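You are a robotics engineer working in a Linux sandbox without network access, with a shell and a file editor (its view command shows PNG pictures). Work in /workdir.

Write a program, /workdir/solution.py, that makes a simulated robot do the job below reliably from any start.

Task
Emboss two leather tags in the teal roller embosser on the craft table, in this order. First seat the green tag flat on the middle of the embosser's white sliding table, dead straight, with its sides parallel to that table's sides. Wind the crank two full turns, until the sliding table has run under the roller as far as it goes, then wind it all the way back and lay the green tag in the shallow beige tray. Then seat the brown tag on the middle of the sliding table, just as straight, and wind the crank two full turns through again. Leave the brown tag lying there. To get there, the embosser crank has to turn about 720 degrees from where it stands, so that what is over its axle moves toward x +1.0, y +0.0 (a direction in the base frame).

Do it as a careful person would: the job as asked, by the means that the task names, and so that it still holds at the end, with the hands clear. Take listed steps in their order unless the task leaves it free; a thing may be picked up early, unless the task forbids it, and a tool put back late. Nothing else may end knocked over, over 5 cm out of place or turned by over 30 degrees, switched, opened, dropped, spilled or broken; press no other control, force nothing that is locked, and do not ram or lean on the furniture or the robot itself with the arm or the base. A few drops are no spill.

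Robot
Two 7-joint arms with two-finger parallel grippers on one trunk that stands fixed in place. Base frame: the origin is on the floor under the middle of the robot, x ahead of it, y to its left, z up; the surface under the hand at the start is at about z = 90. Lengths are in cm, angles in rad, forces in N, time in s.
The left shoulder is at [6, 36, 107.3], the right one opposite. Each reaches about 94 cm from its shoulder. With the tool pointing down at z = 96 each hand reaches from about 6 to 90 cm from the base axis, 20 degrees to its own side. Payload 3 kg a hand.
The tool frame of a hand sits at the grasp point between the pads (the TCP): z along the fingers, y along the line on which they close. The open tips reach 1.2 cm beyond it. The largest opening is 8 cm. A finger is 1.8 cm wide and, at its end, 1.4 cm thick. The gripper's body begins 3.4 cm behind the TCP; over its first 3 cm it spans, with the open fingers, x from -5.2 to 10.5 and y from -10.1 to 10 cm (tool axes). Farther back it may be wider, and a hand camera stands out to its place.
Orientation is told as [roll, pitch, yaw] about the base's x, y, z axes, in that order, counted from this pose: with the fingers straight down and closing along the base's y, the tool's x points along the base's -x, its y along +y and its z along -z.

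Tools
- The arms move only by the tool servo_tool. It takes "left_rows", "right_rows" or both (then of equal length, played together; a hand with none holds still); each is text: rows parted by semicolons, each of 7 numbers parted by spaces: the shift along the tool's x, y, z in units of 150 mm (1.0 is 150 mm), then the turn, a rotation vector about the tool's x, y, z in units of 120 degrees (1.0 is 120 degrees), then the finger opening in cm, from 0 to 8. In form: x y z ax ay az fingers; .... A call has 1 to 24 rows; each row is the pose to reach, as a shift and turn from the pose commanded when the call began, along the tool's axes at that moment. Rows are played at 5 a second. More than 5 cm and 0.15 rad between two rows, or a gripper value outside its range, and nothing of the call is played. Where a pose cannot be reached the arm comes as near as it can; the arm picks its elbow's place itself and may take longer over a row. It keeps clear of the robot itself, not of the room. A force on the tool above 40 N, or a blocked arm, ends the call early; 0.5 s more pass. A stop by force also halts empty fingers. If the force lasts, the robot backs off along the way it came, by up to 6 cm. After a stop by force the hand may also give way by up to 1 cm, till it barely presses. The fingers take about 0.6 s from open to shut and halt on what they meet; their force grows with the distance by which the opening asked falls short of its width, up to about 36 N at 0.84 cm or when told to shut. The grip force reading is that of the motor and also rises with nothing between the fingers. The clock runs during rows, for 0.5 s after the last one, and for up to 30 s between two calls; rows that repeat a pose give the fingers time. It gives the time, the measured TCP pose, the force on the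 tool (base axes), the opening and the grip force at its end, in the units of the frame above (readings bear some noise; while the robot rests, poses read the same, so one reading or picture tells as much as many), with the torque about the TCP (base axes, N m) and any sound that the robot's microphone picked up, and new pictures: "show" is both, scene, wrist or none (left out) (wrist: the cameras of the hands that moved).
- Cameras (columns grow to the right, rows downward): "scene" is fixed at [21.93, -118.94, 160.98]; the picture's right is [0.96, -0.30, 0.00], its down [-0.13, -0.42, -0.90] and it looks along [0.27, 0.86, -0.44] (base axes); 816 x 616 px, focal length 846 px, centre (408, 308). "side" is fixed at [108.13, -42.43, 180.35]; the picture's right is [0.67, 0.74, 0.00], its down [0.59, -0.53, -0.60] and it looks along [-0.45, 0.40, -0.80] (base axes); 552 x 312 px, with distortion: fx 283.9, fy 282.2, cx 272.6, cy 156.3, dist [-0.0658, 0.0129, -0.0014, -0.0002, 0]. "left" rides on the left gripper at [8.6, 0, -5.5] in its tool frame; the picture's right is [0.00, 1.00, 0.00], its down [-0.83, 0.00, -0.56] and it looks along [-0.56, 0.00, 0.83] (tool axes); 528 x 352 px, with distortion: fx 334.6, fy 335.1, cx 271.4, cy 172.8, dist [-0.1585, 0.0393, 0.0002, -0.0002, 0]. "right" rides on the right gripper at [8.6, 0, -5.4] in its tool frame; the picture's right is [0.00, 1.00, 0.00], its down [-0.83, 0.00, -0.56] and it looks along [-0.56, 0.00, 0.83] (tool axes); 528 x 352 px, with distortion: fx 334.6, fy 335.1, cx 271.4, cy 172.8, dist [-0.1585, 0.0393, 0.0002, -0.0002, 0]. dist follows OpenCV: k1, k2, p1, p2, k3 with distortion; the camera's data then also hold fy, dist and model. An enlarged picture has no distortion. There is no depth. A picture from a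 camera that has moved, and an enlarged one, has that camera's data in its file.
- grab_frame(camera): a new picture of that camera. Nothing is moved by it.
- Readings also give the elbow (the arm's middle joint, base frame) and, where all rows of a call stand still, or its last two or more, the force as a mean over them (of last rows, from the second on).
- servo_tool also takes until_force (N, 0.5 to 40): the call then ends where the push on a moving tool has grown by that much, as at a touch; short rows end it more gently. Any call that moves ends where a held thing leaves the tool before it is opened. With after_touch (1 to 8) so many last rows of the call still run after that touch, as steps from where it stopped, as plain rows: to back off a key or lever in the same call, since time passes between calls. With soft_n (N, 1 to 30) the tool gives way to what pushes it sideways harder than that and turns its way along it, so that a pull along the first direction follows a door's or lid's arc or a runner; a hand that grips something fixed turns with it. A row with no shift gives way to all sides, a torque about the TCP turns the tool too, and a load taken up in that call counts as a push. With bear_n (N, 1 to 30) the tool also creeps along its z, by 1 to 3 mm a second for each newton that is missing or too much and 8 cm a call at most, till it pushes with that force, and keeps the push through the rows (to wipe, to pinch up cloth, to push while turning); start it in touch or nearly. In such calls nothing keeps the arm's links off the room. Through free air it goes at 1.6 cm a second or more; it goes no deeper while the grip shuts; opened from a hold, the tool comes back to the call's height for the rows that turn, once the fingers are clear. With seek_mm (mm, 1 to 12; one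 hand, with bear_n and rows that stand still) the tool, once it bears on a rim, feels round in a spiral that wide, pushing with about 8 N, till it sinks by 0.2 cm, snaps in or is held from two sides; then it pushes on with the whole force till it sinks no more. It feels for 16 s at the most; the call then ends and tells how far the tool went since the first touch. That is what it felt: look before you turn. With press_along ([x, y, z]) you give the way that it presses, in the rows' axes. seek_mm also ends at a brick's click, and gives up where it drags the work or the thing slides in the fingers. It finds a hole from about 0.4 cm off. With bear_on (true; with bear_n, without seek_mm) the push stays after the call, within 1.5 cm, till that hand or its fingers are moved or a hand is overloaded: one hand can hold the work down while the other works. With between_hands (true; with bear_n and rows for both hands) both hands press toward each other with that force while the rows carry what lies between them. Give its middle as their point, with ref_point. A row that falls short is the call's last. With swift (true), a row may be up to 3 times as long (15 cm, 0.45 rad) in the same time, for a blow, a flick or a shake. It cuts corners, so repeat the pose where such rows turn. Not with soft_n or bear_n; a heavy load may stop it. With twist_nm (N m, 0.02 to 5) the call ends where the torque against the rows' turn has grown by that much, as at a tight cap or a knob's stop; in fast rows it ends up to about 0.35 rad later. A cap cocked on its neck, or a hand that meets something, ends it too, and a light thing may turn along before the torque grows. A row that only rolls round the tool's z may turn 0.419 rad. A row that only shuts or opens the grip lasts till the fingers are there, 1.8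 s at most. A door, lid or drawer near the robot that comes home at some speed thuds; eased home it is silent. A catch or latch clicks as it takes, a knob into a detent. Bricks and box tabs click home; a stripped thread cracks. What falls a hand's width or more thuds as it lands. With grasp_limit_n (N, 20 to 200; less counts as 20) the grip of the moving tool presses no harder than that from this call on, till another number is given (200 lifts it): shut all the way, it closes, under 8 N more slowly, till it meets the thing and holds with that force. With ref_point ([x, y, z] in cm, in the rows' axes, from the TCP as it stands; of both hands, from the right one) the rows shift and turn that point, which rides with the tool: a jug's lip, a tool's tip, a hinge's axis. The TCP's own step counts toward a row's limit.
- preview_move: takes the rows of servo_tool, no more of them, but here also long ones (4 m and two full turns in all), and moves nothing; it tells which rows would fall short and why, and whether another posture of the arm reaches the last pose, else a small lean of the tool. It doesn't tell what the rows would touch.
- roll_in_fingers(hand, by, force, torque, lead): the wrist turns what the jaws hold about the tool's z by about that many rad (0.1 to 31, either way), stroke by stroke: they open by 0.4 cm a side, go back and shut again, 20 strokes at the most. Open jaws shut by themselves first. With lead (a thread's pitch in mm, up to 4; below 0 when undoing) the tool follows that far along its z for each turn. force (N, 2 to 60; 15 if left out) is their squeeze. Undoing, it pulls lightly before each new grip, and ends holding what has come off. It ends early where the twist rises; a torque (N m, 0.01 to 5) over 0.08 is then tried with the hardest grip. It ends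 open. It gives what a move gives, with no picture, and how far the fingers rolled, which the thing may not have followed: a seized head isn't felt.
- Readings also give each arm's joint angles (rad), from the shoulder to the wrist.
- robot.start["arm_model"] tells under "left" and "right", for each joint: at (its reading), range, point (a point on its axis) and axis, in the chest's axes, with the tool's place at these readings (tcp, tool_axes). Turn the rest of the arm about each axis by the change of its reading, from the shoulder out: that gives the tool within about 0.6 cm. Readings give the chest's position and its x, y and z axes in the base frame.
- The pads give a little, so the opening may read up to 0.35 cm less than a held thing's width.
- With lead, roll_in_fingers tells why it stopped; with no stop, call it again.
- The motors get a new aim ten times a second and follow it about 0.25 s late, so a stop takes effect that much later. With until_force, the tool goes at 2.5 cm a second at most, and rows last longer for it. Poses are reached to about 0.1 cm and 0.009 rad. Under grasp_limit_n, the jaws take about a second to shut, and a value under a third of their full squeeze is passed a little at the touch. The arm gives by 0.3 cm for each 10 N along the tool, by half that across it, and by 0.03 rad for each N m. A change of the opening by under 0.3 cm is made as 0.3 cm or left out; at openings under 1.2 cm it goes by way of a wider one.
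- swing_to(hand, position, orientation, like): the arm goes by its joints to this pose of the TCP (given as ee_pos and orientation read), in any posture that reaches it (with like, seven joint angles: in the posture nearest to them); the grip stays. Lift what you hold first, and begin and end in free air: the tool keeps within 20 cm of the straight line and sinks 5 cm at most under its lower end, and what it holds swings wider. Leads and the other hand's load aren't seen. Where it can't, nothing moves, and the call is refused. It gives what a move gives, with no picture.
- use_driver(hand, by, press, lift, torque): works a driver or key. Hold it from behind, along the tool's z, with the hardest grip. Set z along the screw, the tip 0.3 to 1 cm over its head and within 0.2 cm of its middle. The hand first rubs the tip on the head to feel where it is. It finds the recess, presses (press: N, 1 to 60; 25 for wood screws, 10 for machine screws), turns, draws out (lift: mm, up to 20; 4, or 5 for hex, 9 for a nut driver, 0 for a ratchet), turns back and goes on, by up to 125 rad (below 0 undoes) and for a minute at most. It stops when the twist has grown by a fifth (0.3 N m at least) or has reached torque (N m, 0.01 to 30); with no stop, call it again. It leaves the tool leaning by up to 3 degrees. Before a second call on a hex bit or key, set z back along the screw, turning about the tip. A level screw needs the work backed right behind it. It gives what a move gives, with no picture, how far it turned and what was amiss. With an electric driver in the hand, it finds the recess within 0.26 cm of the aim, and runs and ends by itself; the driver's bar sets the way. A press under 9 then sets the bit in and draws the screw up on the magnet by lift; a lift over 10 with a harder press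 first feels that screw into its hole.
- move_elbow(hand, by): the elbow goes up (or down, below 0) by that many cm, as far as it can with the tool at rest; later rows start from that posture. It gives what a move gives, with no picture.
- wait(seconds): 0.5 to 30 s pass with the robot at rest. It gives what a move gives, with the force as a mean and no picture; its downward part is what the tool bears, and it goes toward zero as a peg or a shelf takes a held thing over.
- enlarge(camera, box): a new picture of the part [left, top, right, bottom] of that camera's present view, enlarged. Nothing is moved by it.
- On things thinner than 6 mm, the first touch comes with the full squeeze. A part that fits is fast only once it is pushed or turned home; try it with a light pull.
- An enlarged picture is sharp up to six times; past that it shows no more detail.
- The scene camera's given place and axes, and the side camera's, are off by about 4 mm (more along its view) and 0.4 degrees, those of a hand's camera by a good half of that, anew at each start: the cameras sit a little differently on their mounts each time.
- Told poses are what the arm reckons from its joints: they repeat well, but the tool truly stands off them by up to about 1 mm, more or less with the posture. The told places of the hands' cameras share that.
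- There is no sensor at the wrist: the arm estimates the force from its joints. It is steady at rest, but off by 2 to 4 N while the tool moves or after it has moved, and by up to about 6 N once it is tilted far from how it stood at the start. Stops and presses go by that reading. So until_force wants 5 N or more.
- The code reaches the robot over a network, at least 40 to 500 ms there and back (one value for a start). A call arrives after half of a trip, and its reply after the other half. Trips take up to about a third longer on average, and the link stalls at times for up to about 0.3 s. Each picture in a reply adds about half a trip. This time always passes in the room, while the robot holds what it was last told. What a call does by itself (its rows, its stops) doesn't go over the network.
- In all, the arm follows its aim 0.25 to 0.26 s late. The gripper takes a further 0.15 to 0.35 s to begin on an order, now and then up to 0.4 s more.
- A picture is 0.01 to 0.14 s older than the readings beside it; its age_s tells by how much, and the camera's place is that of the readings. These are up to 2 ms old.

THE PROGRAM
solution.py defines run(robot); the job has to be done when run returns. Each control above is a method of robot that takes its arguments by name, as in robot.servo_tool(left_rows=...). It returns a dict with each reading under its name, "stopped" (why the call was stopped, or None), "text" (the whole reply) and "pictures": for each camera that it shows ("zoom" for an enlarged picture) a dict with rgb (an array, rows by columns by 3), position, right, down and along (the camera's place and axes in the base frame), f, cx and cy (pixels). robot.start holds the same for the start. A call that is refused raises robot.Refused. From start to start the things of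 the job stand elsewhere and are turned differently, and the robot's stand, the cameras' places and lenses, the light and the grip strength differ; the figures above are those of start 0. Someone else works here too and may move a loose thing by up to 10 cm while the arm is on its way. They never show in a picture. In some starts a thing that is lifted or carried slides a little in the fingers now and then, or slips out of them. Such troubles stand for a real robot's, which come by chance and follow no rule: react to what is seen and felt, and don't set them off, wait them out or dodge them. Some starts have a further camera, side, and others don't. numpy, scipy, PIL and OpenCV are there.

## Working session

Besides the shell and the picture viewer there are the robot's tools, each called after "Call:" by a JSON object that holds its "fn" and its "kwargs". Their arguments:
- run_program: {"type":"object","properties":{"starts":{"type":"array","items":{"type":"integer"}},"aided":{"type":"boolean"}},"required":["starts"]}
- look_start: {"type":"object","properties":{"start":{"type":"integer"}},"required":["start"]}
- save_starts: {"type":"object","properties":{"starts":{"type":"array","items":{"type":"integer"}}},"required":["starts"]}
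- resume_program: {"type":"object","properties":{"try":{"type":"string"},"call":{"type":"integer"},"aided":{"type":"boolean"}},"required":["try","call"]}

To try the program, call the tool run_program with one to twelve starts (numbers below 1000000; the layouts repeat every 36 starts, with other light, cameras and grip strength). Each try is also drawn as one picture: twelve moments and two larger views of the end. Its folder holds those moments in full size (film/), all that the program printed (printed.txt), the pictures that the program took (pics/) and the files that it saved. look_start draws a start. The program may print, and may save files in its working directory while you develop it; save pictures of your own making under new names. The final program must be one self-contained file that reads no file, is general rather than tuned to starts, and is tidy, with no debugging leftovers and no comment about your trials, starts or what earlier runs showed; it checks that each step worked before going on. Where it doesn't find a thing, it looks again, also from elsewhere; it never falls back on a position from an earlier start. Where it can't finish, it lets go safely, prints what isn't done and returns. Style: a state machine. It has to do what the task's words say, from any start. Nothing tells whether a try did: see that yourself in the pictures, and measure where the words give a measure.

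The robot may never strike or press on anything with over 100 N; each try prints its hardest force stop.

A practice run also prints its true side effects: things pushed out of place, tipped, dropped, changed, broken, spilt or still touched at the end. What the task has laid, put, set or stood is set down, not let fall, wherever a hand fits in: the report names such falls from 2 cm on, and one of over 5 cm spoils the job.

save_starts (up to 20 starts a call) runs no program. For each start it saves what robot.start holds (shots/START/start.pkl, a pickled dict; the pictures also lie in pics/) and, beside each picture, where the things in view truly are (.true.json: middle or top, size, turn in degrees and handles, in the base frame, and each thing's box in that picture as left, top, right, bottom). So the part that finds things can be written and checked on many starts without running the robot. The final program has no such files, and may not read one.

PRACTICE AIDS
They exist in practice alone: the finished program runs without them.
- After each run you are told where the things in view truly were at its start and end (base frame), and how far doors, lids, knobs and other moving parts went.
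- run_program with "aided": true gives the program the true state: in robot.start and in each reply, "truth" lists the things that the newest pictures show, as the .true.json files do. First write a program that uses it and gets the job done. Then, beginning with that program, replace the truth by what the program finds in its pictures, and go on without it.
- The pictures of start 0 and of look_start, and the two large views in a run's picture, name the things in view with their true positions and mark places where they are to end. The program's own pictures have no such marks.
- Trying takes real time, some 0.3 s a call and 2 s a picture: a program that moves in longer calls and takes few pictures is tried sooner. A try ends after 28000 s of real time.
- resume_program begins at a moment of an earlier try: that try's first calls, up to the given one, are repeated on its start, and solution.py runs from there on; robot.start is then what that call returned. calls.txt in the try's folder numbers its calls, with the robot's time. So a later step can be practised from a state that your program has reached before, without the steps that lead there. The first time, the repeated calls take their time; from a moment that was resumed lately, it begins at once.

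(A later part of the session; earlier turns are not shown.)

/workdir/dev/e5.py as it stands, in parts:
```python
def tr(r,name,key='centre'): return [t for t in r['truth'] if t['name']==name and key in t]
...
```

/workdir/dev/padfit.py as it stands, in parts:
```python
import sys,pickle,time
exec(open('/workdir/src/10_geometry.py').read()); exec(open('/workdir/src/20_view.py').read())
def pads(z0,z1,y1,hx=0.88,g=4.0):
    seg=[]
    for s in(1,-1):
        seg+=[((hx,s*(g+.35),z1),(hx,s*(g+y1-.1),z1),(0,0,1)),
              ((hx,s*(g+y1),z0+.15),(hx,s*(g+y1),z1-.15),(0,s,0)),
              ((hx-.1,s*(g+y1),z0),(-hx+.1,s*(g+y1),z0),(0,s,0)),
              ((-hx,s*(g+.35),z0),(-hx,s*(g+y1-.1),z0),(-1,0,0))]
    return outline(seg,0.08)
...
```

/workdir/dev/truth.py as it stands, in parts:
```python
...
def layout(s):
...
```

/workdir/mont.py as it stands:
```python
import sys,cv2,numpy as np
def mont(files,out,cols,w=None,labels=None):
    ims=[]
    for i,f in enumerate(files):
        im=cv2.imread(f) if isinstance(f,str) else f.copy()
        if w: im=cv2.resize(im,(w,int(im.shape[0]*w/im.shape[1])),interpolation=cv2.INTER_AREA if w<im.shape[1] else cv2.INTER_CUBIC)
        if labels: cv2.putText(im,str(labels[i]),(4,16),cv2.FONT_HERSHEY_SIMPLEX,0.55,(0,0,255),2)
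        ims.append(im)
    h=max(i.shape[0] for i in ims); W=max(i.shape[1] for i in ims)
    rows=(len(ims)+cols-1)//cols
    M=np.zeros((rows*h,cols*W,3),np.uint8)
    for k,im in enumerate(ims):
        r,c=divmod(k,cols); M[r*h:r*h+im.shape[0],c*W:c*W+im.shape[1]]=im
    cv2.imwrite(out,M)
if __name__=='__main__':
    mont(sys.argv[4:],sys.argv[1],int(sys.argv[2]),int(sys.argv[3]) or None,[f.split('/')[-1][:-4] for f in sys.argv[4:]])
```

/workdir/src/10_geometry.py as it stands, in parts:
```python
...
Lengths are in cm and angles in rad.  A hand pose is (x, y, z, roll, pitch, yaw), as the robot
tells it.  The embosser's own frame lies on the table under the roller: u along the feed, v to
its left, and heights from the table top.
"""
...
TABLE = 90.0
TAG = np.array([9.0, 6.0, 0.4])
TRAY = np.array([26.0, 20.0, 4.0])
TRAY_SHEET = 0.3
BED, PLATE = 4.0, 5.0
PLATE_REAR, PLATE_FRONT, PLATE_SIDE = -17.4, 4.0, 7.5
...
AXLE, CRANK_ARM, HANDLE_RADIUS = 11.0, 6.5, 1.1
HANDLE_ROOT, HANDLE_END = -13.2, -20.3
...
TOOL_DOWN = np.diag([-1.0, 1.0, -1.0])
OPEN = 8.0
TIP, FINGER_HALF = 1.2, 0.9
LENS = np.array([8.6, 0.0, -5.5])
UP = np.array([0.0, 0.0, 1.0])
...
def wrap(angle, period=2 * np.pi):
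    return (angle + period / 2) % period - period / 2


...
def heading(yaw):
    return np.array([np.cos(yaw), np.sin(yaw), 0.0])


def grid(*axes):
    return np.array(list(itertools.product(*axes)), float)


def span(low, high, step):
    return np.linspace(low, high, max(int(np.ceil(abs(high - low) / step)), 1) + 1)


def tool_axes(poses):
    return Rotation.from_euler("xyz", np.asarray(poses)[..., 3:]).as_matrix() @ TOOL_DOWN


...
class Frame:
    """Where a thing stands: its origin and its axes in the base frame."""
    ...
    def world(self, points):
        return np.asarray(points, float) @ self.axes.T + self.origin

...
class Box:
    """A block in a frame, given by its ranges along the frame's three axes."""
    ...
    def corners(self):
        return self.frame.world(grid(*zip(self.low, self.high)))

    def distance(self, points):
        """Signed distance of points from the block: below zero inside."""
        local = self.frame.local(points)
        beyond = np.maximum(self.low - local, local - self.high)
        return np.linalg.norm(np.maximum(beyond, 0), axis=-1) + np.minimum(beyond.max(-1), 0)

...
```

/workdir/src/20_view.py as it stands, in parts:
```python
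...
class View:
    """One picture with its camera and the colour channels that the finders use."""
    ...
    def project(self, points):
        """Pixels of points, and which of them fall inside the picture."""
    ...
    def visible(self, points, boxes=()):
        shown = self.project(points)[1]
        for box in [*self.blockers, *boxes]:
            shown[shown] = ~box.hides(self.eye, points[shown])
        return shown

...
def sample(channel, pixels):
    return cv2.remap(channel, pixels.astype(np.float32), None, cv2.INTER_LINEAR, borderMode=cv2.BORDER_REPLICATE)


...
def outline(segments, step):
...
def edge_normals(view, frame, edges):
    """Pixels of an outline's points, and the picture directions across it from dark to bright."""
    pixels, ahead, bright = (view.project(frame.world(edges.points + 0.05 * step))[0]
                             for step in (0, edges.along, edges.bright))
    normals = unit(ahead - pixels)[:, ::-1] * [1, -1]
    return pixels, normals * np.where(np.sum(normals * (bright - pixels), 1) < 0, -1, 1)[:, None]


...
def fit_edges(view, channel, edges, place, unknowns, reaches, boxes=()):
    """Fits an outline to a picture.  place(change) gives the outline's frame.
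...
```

```bash
cd /workdir
python - <<'E'
import re
s=open('src/10_geometry.py').read()
s=s.replace('''def tool_axes(poses):
    return Rotation.from_euler("xyz", np.asarray(poses)[..., 3:]).as_matrix() @ TOOL_DOWN
''','''def ramp(value, zero, one):
    return np.clip((value - zero) / (one - zero), 0, 1)


def hand_axes(poses):
    return Rotation.from_euler("xyz", np.asarray(poses)[..., 3:]).as_matrix()


def hand_frame(pose):
    return Frame(pose[:3], pose[5], pose[3], pose[4])
''').replace("LENS = np.array([8.6, 0.0, -5.5])","LENS = np.array([-8.6, 0.0, 5.5])")
s=s.replace('''tells it.  The embosser's own frame lies on the table under the roller: u along the feed, v to
its left, and heights from the table top.''','''tells it; the hand's own frame has z up the fingers, y along the jaws and the camera at -x.
The embosser's frame lies on the table under the roller: u along the feed, v to its left.''')
open('src/10_geometry.py','w').write(s)
E
cat > src/30_find.py <<'E'

# ---------------------------------------------------------------- the things as blocks

def embosser_blocks(frame, travel=0.0):
    return [Box(frame, (-19.7, 17), (-8.5, 8.5), (0, BED)),
            Box(frame, (PLATE_REAR + travel, PLATE_FRONT + travel), (-PLATE_SIDE, PLATE_SIDE), (BED, PLATE)),
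            *embosser_bridge(frame)]


def embosser_bridge(frame):
    return [Box(frame, (-4, 4), (8, 11), (0, 15.2)), Box(frame, (-4, 4), (-11, -8), (0, 15.2)),
            Box(frame, (-2.7, 2.7), (-9.5, 9.5), (PLATE + 0.4, 16.6))]


def handle_place(angle):
    return np.stack([CRANK_ARM * np.sin(angle), np.zeros_like(angle), AXLE + CRANK_ARM * np.cos(angle)], -1)


def crank_blocks(frame, angle):
    """The crank's arm and its handle."""
    crank = Frame(frame.world([0, 0, AXLE]), frame.yaw, pitch=angle)
    thick = (-HANDLE_RADIUS, HANDLE_RADIUS)
    return [Box(crank, (-1.5, 1.5), (HANDLE_ROOT - 0.25, -11), (-1.5, CRANK_ARM + 1.3)),
            Box(crank, thick, (HANDLE_END, HANDLE_ROOT), CRANK_ARM + np.array(thick))]


def press_blocks(frame):
    return [Box(frame, (-20, 14), (-11, 11), (0, 3)), Box(frame, (7, 13.5), (-3.5, 3.5), (0, 29.3)),
            Box(frame, (-9, 13.5), (-3.5, 3.5), (21.5, 29.3)), Box(frame, (-9.7, -2.3), (-3.7, 3.7), (0, 34)),
            Box(frame, (-10.5, 5), (-14.5, -2.5), (23, 49))]


def tray_block(frame):
    return Box(frame, (-TRAY[0] / 2, TRAY[0] / 2), (-TRAY[1] / 2, TRAY[1] / 2), (0, TRAY[2]))


def tray_walls(frame):
    x, y = TRAY[:2] / 2
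    return [wall for side in (1, -1) for wall in (
        Box(frame, sorted(side * np.array([x - TRAY_SHEET, x])), (-y, y), (0, TRAY[2])),
        Box(frame, (-x, x), sorted(side * np.array([y - TRAY_SHEET, y])), (0, TRAY[2])))]


def tag_block(frame):
    return Box(frame, (-TAG[0] / 2, TAG[0] / 2), (-TAG[1] / 2, TAG[1] / 2), (0, TAG[2]))


def finger_blocks(frame, gap):
    return [Box(frame, (-1.2, 1.2), sorted([side * (gap / 2 - 0.1), side * (gap / 2 + wide)]), heights)
            for side in (1, -1) for wide, heights in ((1.6, (-1.1, 0.6)), (3.0, (0.4, 5.0)))]


# ---------------------------------------------------------------- finding things

def is_teal(view):
    return ramp(view.warm, -0.06, -0.16) * ramp(view.green, 45, 70) * ramp(view.cool, -0.3, -0.2)


def is_white(view):
    return ramp(np.abs(view.warm), 0.15, 0.09) * ramp(view.cool, -0.12, -0.06) * ramp(view.light, 90, 130)


def is_red(view):
    return ramp(view.warm, 0.5, 0.62) * ramp(view.cool, -0.4, -0.25)


def is_beige(view):
    return (ramp(view.warm, -0.08, -0.02) * ramp(view.warm, 0.32, 0.24)
            * ramp(view.cool, -0.02, -0.07) * ramp(view.cool, -0.6, -0.45) * ramp(view.light, 40, 70))


def is_green(view):
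    return ramp(view.warm, -0.05, -0.13) * ramp(view.cool, 0.15, 0.06) * ramp(view.light, 165, 140)


def is_brown(view):
    return ramp(view.warm, 0.2, 0.28) * ramp(view.warm, 0.68, 0.58) * ramp(view.warm + view.cool, -0.15, -0.05)


TAG_COLOURS = {"green": is_green, "brown": is_brown}

# A thing's looks from above, in layers: colour, height, weight and patches (u from, to, v from, to).
EMBOSSER_LOOKS = [(is_teal, BED, 1.0, [(5, 16.5, -8, 8), (-19.5, -17.7, -8, 8)]),
                  (is_teal, 10.0, 0.7, [(-3.5, 3.5, 8.3, 10.7), (-3.5, 3.5, -10.7, -8.3)]),
                  (is_teal, 0.0, -0.5, [(-19, -6, 11, 14), (-19, -6, -14, -11), (-25, -22, -8, 8), (19, 22, -8, 8)]),
                  (is_white, PLATE, 1.0, [(-17, -4, -7.2, 7.2)]),
                  (is_white, 16.0, 0.3, [(-2.3, 2.3, -9, 9)])]
PRESS_LOOKS = [(is_red, 3.0, 1.0, [(-19.5, 13.5, 5.5, 10.5), (-19.5, 13.5, -10.5, -5.5), (-19.5, -12, -6, 6)]),
               (is_red, 12.0, 0.4, [(7.5, 13, -3, 3)]),
               (is_red, 26.0, 0.6, [(-8.5, 13, -3, 3)]),
               (is_red, 0.0, -1.0, [(-20, 14, 13, 16), (-20, 14, -16, -13), (-25, -22, -11, 11), (16, 19, -11, 11)])]


def plan_grid(centre, radius, step, height):
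    ticks = np.arange(-round(radius / step), round(radius / step) + 1) * step
    x, y = np.meshgrid(centre[0] + ticks, centre[1] + ticks)
    return np.dstack([x, y, np.full_like(x, TABLE + height)])


def patch_kernel(patches, yaw, step):
    local = Frame((0, 0, 0), yaw).local(plan_grid((0, 0), np.abs(patches).max() * 1.3 + step, step, 0))
    u, v = local[..., 0], local[..., 1]
    kernel = sum(ramp(np.minimum(np.minimum(u - a, b - u), np.minimum(v - c, d - v)), -step / 2, step / 2)
                 for a, b, c, d in patches)
    return (kernel / kernel.sum()).astype(np.float32)


def best_place(score_at, places, yaws):
    """The frame that scores highest, and its score; score_at(yaw) scores all places of a grid."""
    best = (-np.inf, None)
    for yaw in yaws:
        scores = score_at(yaw)
        index = np.unravel_index(np.argmax(scores), scores.shape)
        if scores[index] > best[0]:
            best = (float(scores[index]), Frame([*places[index][:2], TABLE], yaw))
    return best[1], best[0]


def match_looks(views, looks, centre, radius, step, yaws):
    """Where a thing's coloured layers agree best with all the views, and how well (1: one view in full)."""
    maps = []
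    for colour, height, weight, patches in looks:
        places = plan_grid(centre, radius, step, height)
        votes = sum((sample(colour(view), view.project(places)[0]) - 0.3) * view.visible(places) for view in views)
        maps.append((weight * votes.astype(np.float32), patches))
    full = sum(0.7 * weight if weight > 0 else -0.3 * weight for _, _, weight, _ in looks)
    return best_place(lambda yaw: sum(cv2.filter2D(votes, -1, patch_kernel(patches, yaw, step),
                                                   borderType=cv2.BORDER_CONSTANT)
                                      for votes, patches in maps) / full, places, yaws)


def find_machine(views, looks, least):
    frame, score = match_looks(views, looks, (55, 0), 115, 2.0, np.radians(np.arange(-180, 180, 7.5)))
    frame, score = match_looks(views, looks, frame.origin, 34, 0.7, frame.yaw + np.radians(np.arange(-9, 10, 1.5)))
    return frame if score >= least else None


def pad_outline():
    """The black pads of the open fingers, as the hand's camera sees them."""
    tip, back, half, outer = -0.87, 0.52, 0.97, OPEN / 2 + 0.887
    return outline([segment for s in (1, -1) for segment in (
        ((-half, s * (outer - 0.55), tip), (-half, s * (outer - 0.1), tip), (0, 0, -1)),
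        ((-half, s * outer, back - 0.15), (-half, s * outer, tip + 0.15), (0, s, 0)),
        ((0.1 - half, s * outer, back), (half - 0.1, s * outer, back), (0, s, 0)),
        ((half, s * (outer - 0.55), back), (half, s * (outer - 0.1), back), (1, 0, 0)))], 0.08)


def camera_offset(view, pose):
    """How far a hand's camera sits off its told place (hand frame), from where it sees the open pads."""
    edges, frame = pad_outline(), hand_frame(pose)
    normals = 2.5 * edge_normals(view, frame, edges)[1][::2]
    shifts = grid(*[span(-0.9, 0.9, 0.12)] * 3)
    pixels = view.project(frame.world(edges.points[::2] - shifts[:, None]))[0]
    light = np.log(view.light + 10)
    contrast = np.clip(sample(light, pixels + normals) - sample(light, pixels - normals), -0.4, 0.4)
    rough = shifts[contrast.mean(1).argmax()]
    fit = fit_edges(view, view.light, edges, lambda change: hand_frame([*frame.world(-rough - change), *pose[3:]]),
                    3, (3, 2, 2))
    return rough + fit.change if fit.support > 0.6 else None

E
cat > dev/lib.py <<'E'
import sys,pickle,time,glob,json
sys.path.insert(0,'/workdir'); sys.path.insert(0,'/workdir/dev')
for _f in sorted(glob.glob('/workdir/src/*.py')): exec(compile(open(_f).read(),_f,'exec'))
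from mont import mont
def truth(s):
    import truth as T
    L=T.layout(s)
    if 'tray' not in L:
        for f in glob.glob(f'/workdir/shots/{s}/pics/*.true.json'):
            for t in json.load(open(f))['things']:
                if t['name']=='finished work tray' and 'top' in t: L['tray']=(np.array(t['top'][:2]),np.radians(t['yaw']))
    o=L['o'].copy(); o[2]=90
    out={'E':Frame(o,L['yaw'])}; out['press']=Frame(out['E'].world([0,-57,0]),L['yaw'])
    if 'tray' in L: out['tray']=Frame([*L['tray'][0],90],L['tray'][1])
    for n,t in zip(('green','brown'),L['tags']): out[n]=Frame([*t['centre'][:2],90],np.radians(t['yaw']+90))
    return out
def start(s): return pickle.load(open(f'/workdir/shots/{s}/start.pkl','rb'))
def start_views(s,cal=True,side=True):
    d=start(s); V={}
    for k,p in d['pictures'].items():
        if k in('left','right'):
            pose=np.r_[d[k+'_ee_pos'],d[k+'_orientation']]; f=hand_frame(pose)
            off=camera_offset(View(p),pose) if cal else np.zeros(3)
            V[k]=View(p,finger_blocks(f,8),f.axes@off)
        elif side or k!='side': V[k]=View(p)
    return V
def diff(a,b,per=2*np.pi):
    if a is None: return None
    return np.r_[b.local(a.origin)[:2],np.degrees(wrap(a.yaw-b.yaw,per))].round(2)
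def bgr(v): return np.dstack([v.blue,v.green,v.red]).astype(np.uint8)
def drawboxes(v,boxes,im=None,col=(0,0,255),s=1):
    if im is None: im=cv2.resize(bgr(v),None,fx=s,fy=s,interpolation=cv2.INTER_CUBIC)
    for b in boxes:
        C=b.corners()
        for i in range(8):
            for j in range(i):
                if bin(i^j).count('1')==1:
                    px,ok=v.project(np.linspace(C[i],C[j],15)); px=(px[ok]+.5)*s-.5
                    if len(px)>1: cv2.polylines(im,[np.round(px*16).astype(np.int32)],False,col,1,cv2.LINE_AA,4)
    return im
E
cat > /tmp/t.py <<'E'
exec(open('/workdir/dev/lib.py').read())
for s in range(36):
    T=truth(s); t0=time.time(); V=list(start_views(s,side=False).values()); o=[]
    for looks,n in((EMBOSSER_LOOKS,'E'),(PRESS_LOOKS,'press')):
        f,sc0=match_looks(V,looks,(55,0),115,2.0,np.radians(np.arange(-180,180,7.5)))
        f,sc=match_looks(V,looks,f.origin,34,0.7,f.yaw+np.radians(np.arange(-9,10,1.5)))
        o+=[diff(f,T[n]),round(sc,2)]
    print(s,*o,round(time.time()-t0,1),'tray' in T)
E
python /tmp/t.py
```

```text
0 [0.3 0.  3. ] 1.37 [ 1.6 -0.3  0. ] 1.01 0.7 True
1 [0.  0.3 0. ] 1.88 [ 1.3  0.7 -1.5] 0.68 0.7 True
2 [0.01 0.61 1.5 ] 1.64 [  5.67  -3.77 -76.5 ] 0.51 0.7 True
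3 [-0.7  1.7  3. ] 1.47 [  6.7   2.6 117. ] 1.06 0.7 True
4 [ 0.  -0.3  0. ] 1.8 [2.  0.7 0. ] 0.53 0.7 True
5 [-0.45  0.72  0.  ] 1.54 [  0.9    5.46 -13.5 ] 0.59 0.7 True
6 [0.  1.  1.5] 1.48 [ 2.  2. -3.] 1.04 0.7 True
7 [ 0.7  0.3 -1.5] 1.47 [ 3.3  0.7 -3. ] 0.62 0.7 True
8 [0.01 0.61 1.5 ] 1.72 [34.1  26.64 40.5 ] 0.27 0.7 True
9 [0.  0.3 0. ] 1.6 [1.3 0.7 1.5] 0.97 0.7 True
10 [0.  0.3 0. ] 1.4 [-4.   4.7 46.5] 0.67 0.7 True
11 [0.  0.3 0. ] 1.82 [2. 2. 0.] 0.92 0.7 True
12 [0.01 0.4  0.  ] 1.92 [  1.43   6.06 -12.  ] 0.65 0.7 True
13 [-0.7  0.3  3. ] 1.77 [ -6.    0.  178.5] 0.73 0.7 True
14 [0.  0.3 0. ] 1.57 [1.3 2.6 6. ] 0.85 0.7 True
15 [-0.7  1.7  9. ] 1.27 [ 2.7  0.7 -3. ] 0.89 0.7 True
16 [ 0.01 -0.1   0.  ] 1.36 [  41.03   53.65 -111.  ] 0.39 0.7 True
17 [0.  0.4 1.5] 1.44 [2.  0.7 1.5] 0.6 0.7 True
18 [0. 0. 0.] 1.75 [2.7 0.3 3. ] 0.42 0.7 True
19 [-0.3  0.7  1.5] 1.67 [1.  4.3 6. ] 0.91 0.7 True
20 [-0.3  0.   0. ] 1.9 [ 1.   1.  -1.5] 1.04 0.7 True
21 [-0.3  1.   3. ] 1.67 [ 0.3  0.7 -3. ] 0.76 0.7 True
22 [-0.3  0.   0. ] 1.73 [ 0.3  1.  -3. ] 1.03 0.7 True
23 [0.  0.3 0. ] 1.79 [1.3 0.7 0. ] 0.96 0.7 True
24 [0.  0.3 0. ] 1.8 [ 1.3  0.7 -4.5] 0.95 0.7 True
25 [-0.3  0.   0. ] 1.47 [1.7 1.  0. ] 1.04 0.7 True
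26 [0. 0. 0.] 1.75 [  -4.     1.7 -175.5] 0.4 0.7 True
27 [-0.3  0.   1.5] 1.71 [ 1.   1.  -1.5] 0.7 0.7 True
28 [0.  0.3 1.5] 1.45 [  1.3   3.3 -15. ] 0.84 0.7 True
29 [-0.3 -0.7 -1.5] 1.63 [ 1.7  1.  -3. ] 0.96 0.7 True
30 [-0.3  0.3  1.5] 1.79 [ 1.   1.3 -3. ] 1.0 0.7 True
31 [-0.7  0.   0. ] 1.81 [ 0.7  1.  -1.5] 0.95 0.7 True
32 [-0.3  0.7  1.5] 1.78 [1.  0.3 0. ] 0.57 0.7 True
33 [0.  1.  1.5] 1.56 [1.3 0.7 1.5] 0.82 0.7 True
34 [ 0.  -0.4 -1.5] 1.23 [ 4.6  0.7 -4.5] 0.64 0.7 True
35 [-0.3 -0.3  0. ] 1.68 [1.  1.3 3. ] 0.57 0.7 True
```

```bash
cd /workdir; cat > src/35_find2.py <<'E'

def match_tray(views, boxes, centre, radius, step, yaws):
    """Where the tray's rim agrees best with the edges between beige and beige, and how well."""
    places = plan_grid(centre, radius, step, TRAY[2])
    slopes, cover, floor = [], 0, 0
    for view in views:
        pixels, shown = view.project(places)[0], view.visible(places, boxes)
        beige = sample(is_beige(view), pixels)
        light = cv2.GaussianBlur(np.log(sample(view.light, pixels) + 10), (0, 0), 0.7)
        use = cv2.erode((shown & (beige > 0.4)).astype(np.float32), np.ones((5, 5)))
        slopes.append(np.dstack(np.gradient(light, step)[::-1]) * use[..., None])
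        cover = cover + shown
        floor = floor + shown * (1 - beige + ramp(np.linalg.norm(slopes[-1], axis=2), 0.05, 0.2))
    share = 1 / np.sqrt(np.maximum(cover, 1))
    x, y = TRAY[:2] / 2 - TRAY_SHEET / 2

    def mean_over(values, patch, yaw):
        return cv2.filter2D((values * share).astype(np.float32), -1, patch_kernel([patch], yaw, step),
                            borderType=cv2.BORDER_CONSTANT)

    def score_at(yaw):
        parts = [(np.abs(slope @ heading(yaw)[:2]), np.abs(slope @ heading(yaw + np.pi / 2)[:2])) for slope in slopes]
        ends = sum(ramp(one - two, 0.02, 0.2) for one, two in parts)
        sides = sum(ramp(two - one, 0.02, 0.2) for one, two in parts)
        rims = np.array([mean_over(ends, (s * x - 0.25, s * x + 0.25, 1 - y, y - 1), yaw) for s in (1, -1)]
                        + [mean_over(sides, (1 - x, x - 1, s * y - 0.25, s * y + 0.25), yaw) for s in (1, -1)])
        return np.mean(np.sqrt(np.maximum(rims, 0)), 0) ** 2 - 0.5 * mean_over(floor, (4 - x, x - 4, 4 - y, y - 4), yaw)

    return best_place(score_at, places, yaws)


def find_tray(views, boxes, centre, radius):
    frame, _ = match_tray(views, boxes, centre, radius, 0.4, np.radians(np.arange(0, 180, 3)))
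    frame, score = match_tray(views, boxes, frame.origin, 19, 0.2, frame.yaw + np.radians(np.arange(-4, 4.1, 1)))
    return frame, score

E
cat > /tmp/t.py <<'E'
exec(open('/workdir/dev/lib.py').read())
for s in range(36):
    T=truth(s); t0=time.time(); V=start_views(s); o=[]
    boxes=embosser_blocks(T['E'])+press_blocks(T['press'])
    for ks in(('scene','left','right'),('scene','left','right','side')):
        f,sc=find_tray([V[k] for k in ks],boxes,T['E'].origin,60)
        o+=[diff(f,T['tray'],np.pi),round(sc,2)]
    print(s,*o,round(time.time()-t0,1))
E
python /tmp/t.py
```

```text
0 [0.23 1.09 0.  ] 0.75 [-0.07  0.35  0.  ] 0.91 3.9
1 [0.17 0.39 0.  ] 0.83 [-0.01  0.32  0.  ] 1.02 3.8
2 [0.36 0.03 2.  ] 0.44 [ 0.78 -0.12  2.  ] 0.73 3.7
3 [-1.09  2.11  0.  ] 0.5 [-0.12  0.19  0.  ] 0.63 3.8
4 [0.01 0.64 0.  ] 1.03 [-0.04 -0.36  0.  ] 1.12 3.9
5 [-0.36  1.26 -2.  ] 0.37 [0.29 0.29 2.  ] 0.54 3.9
6 [-0.3   0.85  1.  ] 0.49 [ 0.85 -0.14  0.  ] 0.51 3.7
7 [ 0.08 -0.29  0.  ] 0.92 [ 0.17  0.15 -1.  ] 1.15 3.8
8 [ 0.38 -1.86  1.  ] 0.8 [0.31 0.55 1.  ] 0.78 3.5
9 [-0.48 -0.54  0.  ] 0.68 [-0.48 -0.54  0.  ] 0.66 3.6
10 [ 0.26 -0.43  0.  ] 1.0 [ 0.26 -0.43  0.  ] 1.03 3.8
11 [ 0.41 -0.29  1.  ] 0.82 [ 0.01 -0.3   0.  ] 0.96 3.8
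12 [-0.24  1.71  1.  ] 0.68 [-0.24  1.71  1.  ] 0.59 3.8
13 [-0.02  1.14  0.  ] 0.85 [-0.01 -0.14  0.  ] 0.98 3.7
14 [1. 0. 1.] 0.56 [-0.12  1.16  1.  ] 0.61 3.8
15 [ 0.26  0.14 -1.  ] 0.6 [-0.09 -0.05  1.  ] 0.72 3.8
16 [ -0.63   2.03 -89.  ] 0.36 [-0.29 -0.81  1.  ] 0.67 3.7
17 [ 0.61 -0.2   0.  ] 0.85 [ 0.78 -0.09  0.  ] 1.06 3.9
18 [ 0.51  0.52 -0.  ] 0.73 [ 0.49  0.08 -0.  ] 0.78 4.0
19 [ 0.25 -1.31  0.  ] 0.63 [-0.9   0.13  0.  ] 0.6 3.9
20 [-0.45  0.04 -1.  ] 0.8 [-0.26  0.12  0.  ] 0.93 3.8
21 [-0.07 -0.35  0.  ] 0.51 [0.07 0.35 0.  ] 0.57 3.6
22 [-0.5 -1.1  1. ] 0.73 [-0.5  0.7  1. ] 0.67 3.8
23 [-0.31  0.39  0.  ] 0.9 [-0.31  0.39  0.  ] 0.91 3.7
24 [ 0.32 -0.38 -1.  ] 0.76 [ 0.49  0.23 -1.  ] 0.84 3.7
25 [-0.51  0.06  0.  ] 0.89 [-0.38 -0.19  0.  ] 1.14 3.7
26 [ 0.  -1.2  0. ] 0.87 [ 0.  -1.2  0. ] 0.7 3.6
27 [-1.16  0.34  0.  ] 0.74 [-0.76  0.4   1.  ] 0.67 3.7
28 [ 0.4  -0.59  0.  ] 0.55 [-0.05 -0.13 -2.  ] 0.8 3.6
29 [-0.29  0.61  0.  ] 0.89 [-0.41  0.45  0.  ] 0.87 3.6
30 [ 1.2  -0.51  0.  ] 0.93 [ 1.2  -0.51  0.  ] 0.9 3.7
31 [0.15 0.88 1.  ] 0.79 [ 0.13 -0.84  2.  ] 0.73 3.7
32 [0.14 0.02 0.  ] 0.9 [-0.02  0.14  0.  ] 1.01 3.7
33 [ 0.19 -0.23  2.  ] 0.54 [0.37 0.17 0.  ] 0.71 3.7
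34 [ 0.36 -0.18 -1.  ] 1.01 [ 0.36 -0.18 -1.  ] 1.06 3.8
35 [ 0.12  1.44 -1.  ] 0.94 [0.17 0.1  0.  ] 1.1 4.0
```

```bash
cd /workdir; cat > /tmp/t.py <<'E'
exec(open('/workdir/dev/lib.py').read())
A=np.radians(np.arange(0,360,5.)); H=handle_place(A)
Z=[(H+[0,v,0],1.1) for v in span(-19.4,-12.5,0.7)]+[(H+[s*1.1,-19.4,-2.4],0.95) for s in(1,-1)]+[(H+[s*2.2,-19.4,z],0.95) for s in(1,-1) for z in(-1,0.3)]
C=np.vstack([z[0] for z in Z]); R=np.concatenate([np.full(len(z[0]),z[1]) for z in Z]); k=C[:,2]-R<4.4; C=C[k]; R=R[k]
for s in range(36):
    T=truth(s); E=T['E']; tr=T['tray']; W=E.world(C)
    rim=np.array([(x,y,2) for x in span(-13,13,1) for y in(-10,10)]+[(x,y,2) for y in span(-10,10,1) for x in(-13,13)])
    B=embosser_blocks(E)+press_blocks(T['press'])
    c0=(tray_block(tr).distance(W)-R).min(); d0=[min(b.distance(tr.world(rim)).min() for b in BB) for BB in(embosser_blocks(E),press_blocks(T['press']))]
    S=grid(span(-16,16,.5),span(-16,16,.5),[0]); S=S[np.argsort(np.linalg.norm(S,axis=1))]; res=None
    for d in S:
        f=Frame(tr.origin+d,tr.yaw)
        if (tray_block(f).distance(W)-R).min()<1.0: continue
        if min(b.distance(f.world(rim)).min() for b in B)<1.0: continue
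        res=d@E.axes; break
    print(s,E.local(tr.origin)[:2].round(0),round(np.degrees(wrap(tr.yaw-E.yaw,np.pi))),'zone %.1f'%c0,np.round(d0,1),None if res is None else (res[:2].round(1),np.linalg.norm(res).round(1)))
E
python /tmp/t.py
```

```text
0 [ -8. -30.] 22 zone -2.9 [4.4 2.4] (array([-9.5, -3. ]), np.float64(10.0))
1 [-18. -27.] -21 zone 0.2 [6.3 5.3] (array([ 0., -1.]), np.float64(1.0))
2 [  4. -29.] 37 zone -2.5 [4.7 0.8] (array([9.5, 0.4]), np.float64(9.6))
3 [ -9. -25.] -5 zone -2.9 [ 4.  10.3] (array([-0.5, -6.5]), np.float64(6.5))
4 [-12. -27.] -50 zone -1.1 [2.1 2.6] (array([-2.5, -1.5]), np.float64(2.9))
5 [ 10. -25.] 42 zone -2.5 [0.4 4.8] (array([ 4.2, -3.5]), np.float64(5.5))
6 [ -5. -26.] 64 zone -2.9 [0.6 4.4] None
7 [ 16. -25.] -15 zone -1.7 [ 2.2 10.5] (array([ 4. , -1.5]), np.float64(4.3))
8 [-10. -27.] -71 zone -2.5 [0.5 3.7] (array([-6. , -2.5]), np.float64(6.5))
9 [ -8. -30.] 75 zone -2.5 [6.2 1.1] (array([-12.5,   2.5]), np.float64(12.7))
10 [ -9. -28.] 59 zone -2.6 [3.6 1.3] (array([-11.,   0.]), np.float64(11.0))
11 [  3. -24.] -1 zone -2.9 [ 2.6 12.1] (array([ 0., -8.]), np.float64(8.0))
12 [ 16. -25.] 40 zone 0.3 [2.6 4.5] (array([ 0.7, -0.7]), np.float64(1.0))
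13 [-17. -27.] -39 zone 2.0 [3.  2.9] (array([0., 0.]), np.float64(0.0))
14 [-16. -27.] 53 zone -1.0 [2.3 2.4] (array([-3., -1.]), np.float64(3.2))
15 [ -9. -29.] -28 zone -0.9 [5.2 2.5] (array([-3., -1.]), np.float64(3.2))
16 [ -7. -28.] -27 zone -2.0 [4.6 3.3] (array([-4.9, -2.1]), np.float64(5.4))
17 [-10. -30.] -33 zone 0.0 [5.7 0.8] (array([-3. ,  0.5]), np.float64(3.0))
18 [ 12. -30.] -62 zone -1.6 [5.1 0. ] (array([7., 0.]), np.float64(7.0))
19 [-10. -24.] 2 zone -2.9 [ 3.1 11.1] (array([ 0. , -7.5]), np.float64(7.5))
20 [ -4. -31.] -21 zone -0.7 [8.5 1. ] (array([-5.5,  0. ]), np.float64(5.5))
21 [-10. -30.] -22 zone 0.9 [7.9 1.4] (array([-0.5,  0. ]), np.float64(0.5))
22 [ 11. -35.] 0 zone 4.4 [13.9  1.1] (array([0., 0.]), np.float64(0.0))
23 [ -4. -33.] 15 zone -0.6 [8.8 0.3] (array([11.,  1.]), np.float64(11.0))
24 [ -4. -28.] -3 zone -2.5 [6.8 7.5] (array([ 0., -4.]), np.float64(4.0))
25 [  1. -29.] 18 zone -2.2 [6.6 3.2] (array([ 7., -2.]), np.float64(7.3))
26 [-18. -29.] 0 zone -1.3 [8. 7.] (array([ 0. , -2.5]), np.float64(2.5))
27 [  4. -30.] 82 zone -2.9 [5.1 1.4] (array([13. , -0.5]), np.float64(13.0))
28 [ 12. -25.] 64 zone -1.7 [0.5 5. ] (array([ 4. , -1.5]), np.float64(4.3))
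29 [  8. -26.] 38 zone -2.5 [2.1 3.6] (array([ 5.5, -2.5]), np.float64(6.0))
30 [-11. -28.] 23 zone -2.6 [2.9 3.5] (array([-7., -2.]), np.float64(7.3))
31 [ -7. -29.] -54 zone -2.5 [2.8 0.6] (array([-8. ,  0.5]), np.float64(8.0))
32 [-16. -26.] 37 zone -1.3 [1.4 4.5] (array([-2.5, -2.5]), np.float64(3.5))
33 [ -7. -30.] -39 zone -1.7 [5.4 0.1] (array([-7.,  1.]), np.float64(7.1))
34 [ 13. -29.] 26 zone 0.4 [6.3 2.5] (array([ 0.5, -0.5]), np.float64(0.7))
35 [  1. -29.] -29 zone -2.9 [3.6 1.8] (array([-13. ,  -0.5]), np.float64(13.0))
```

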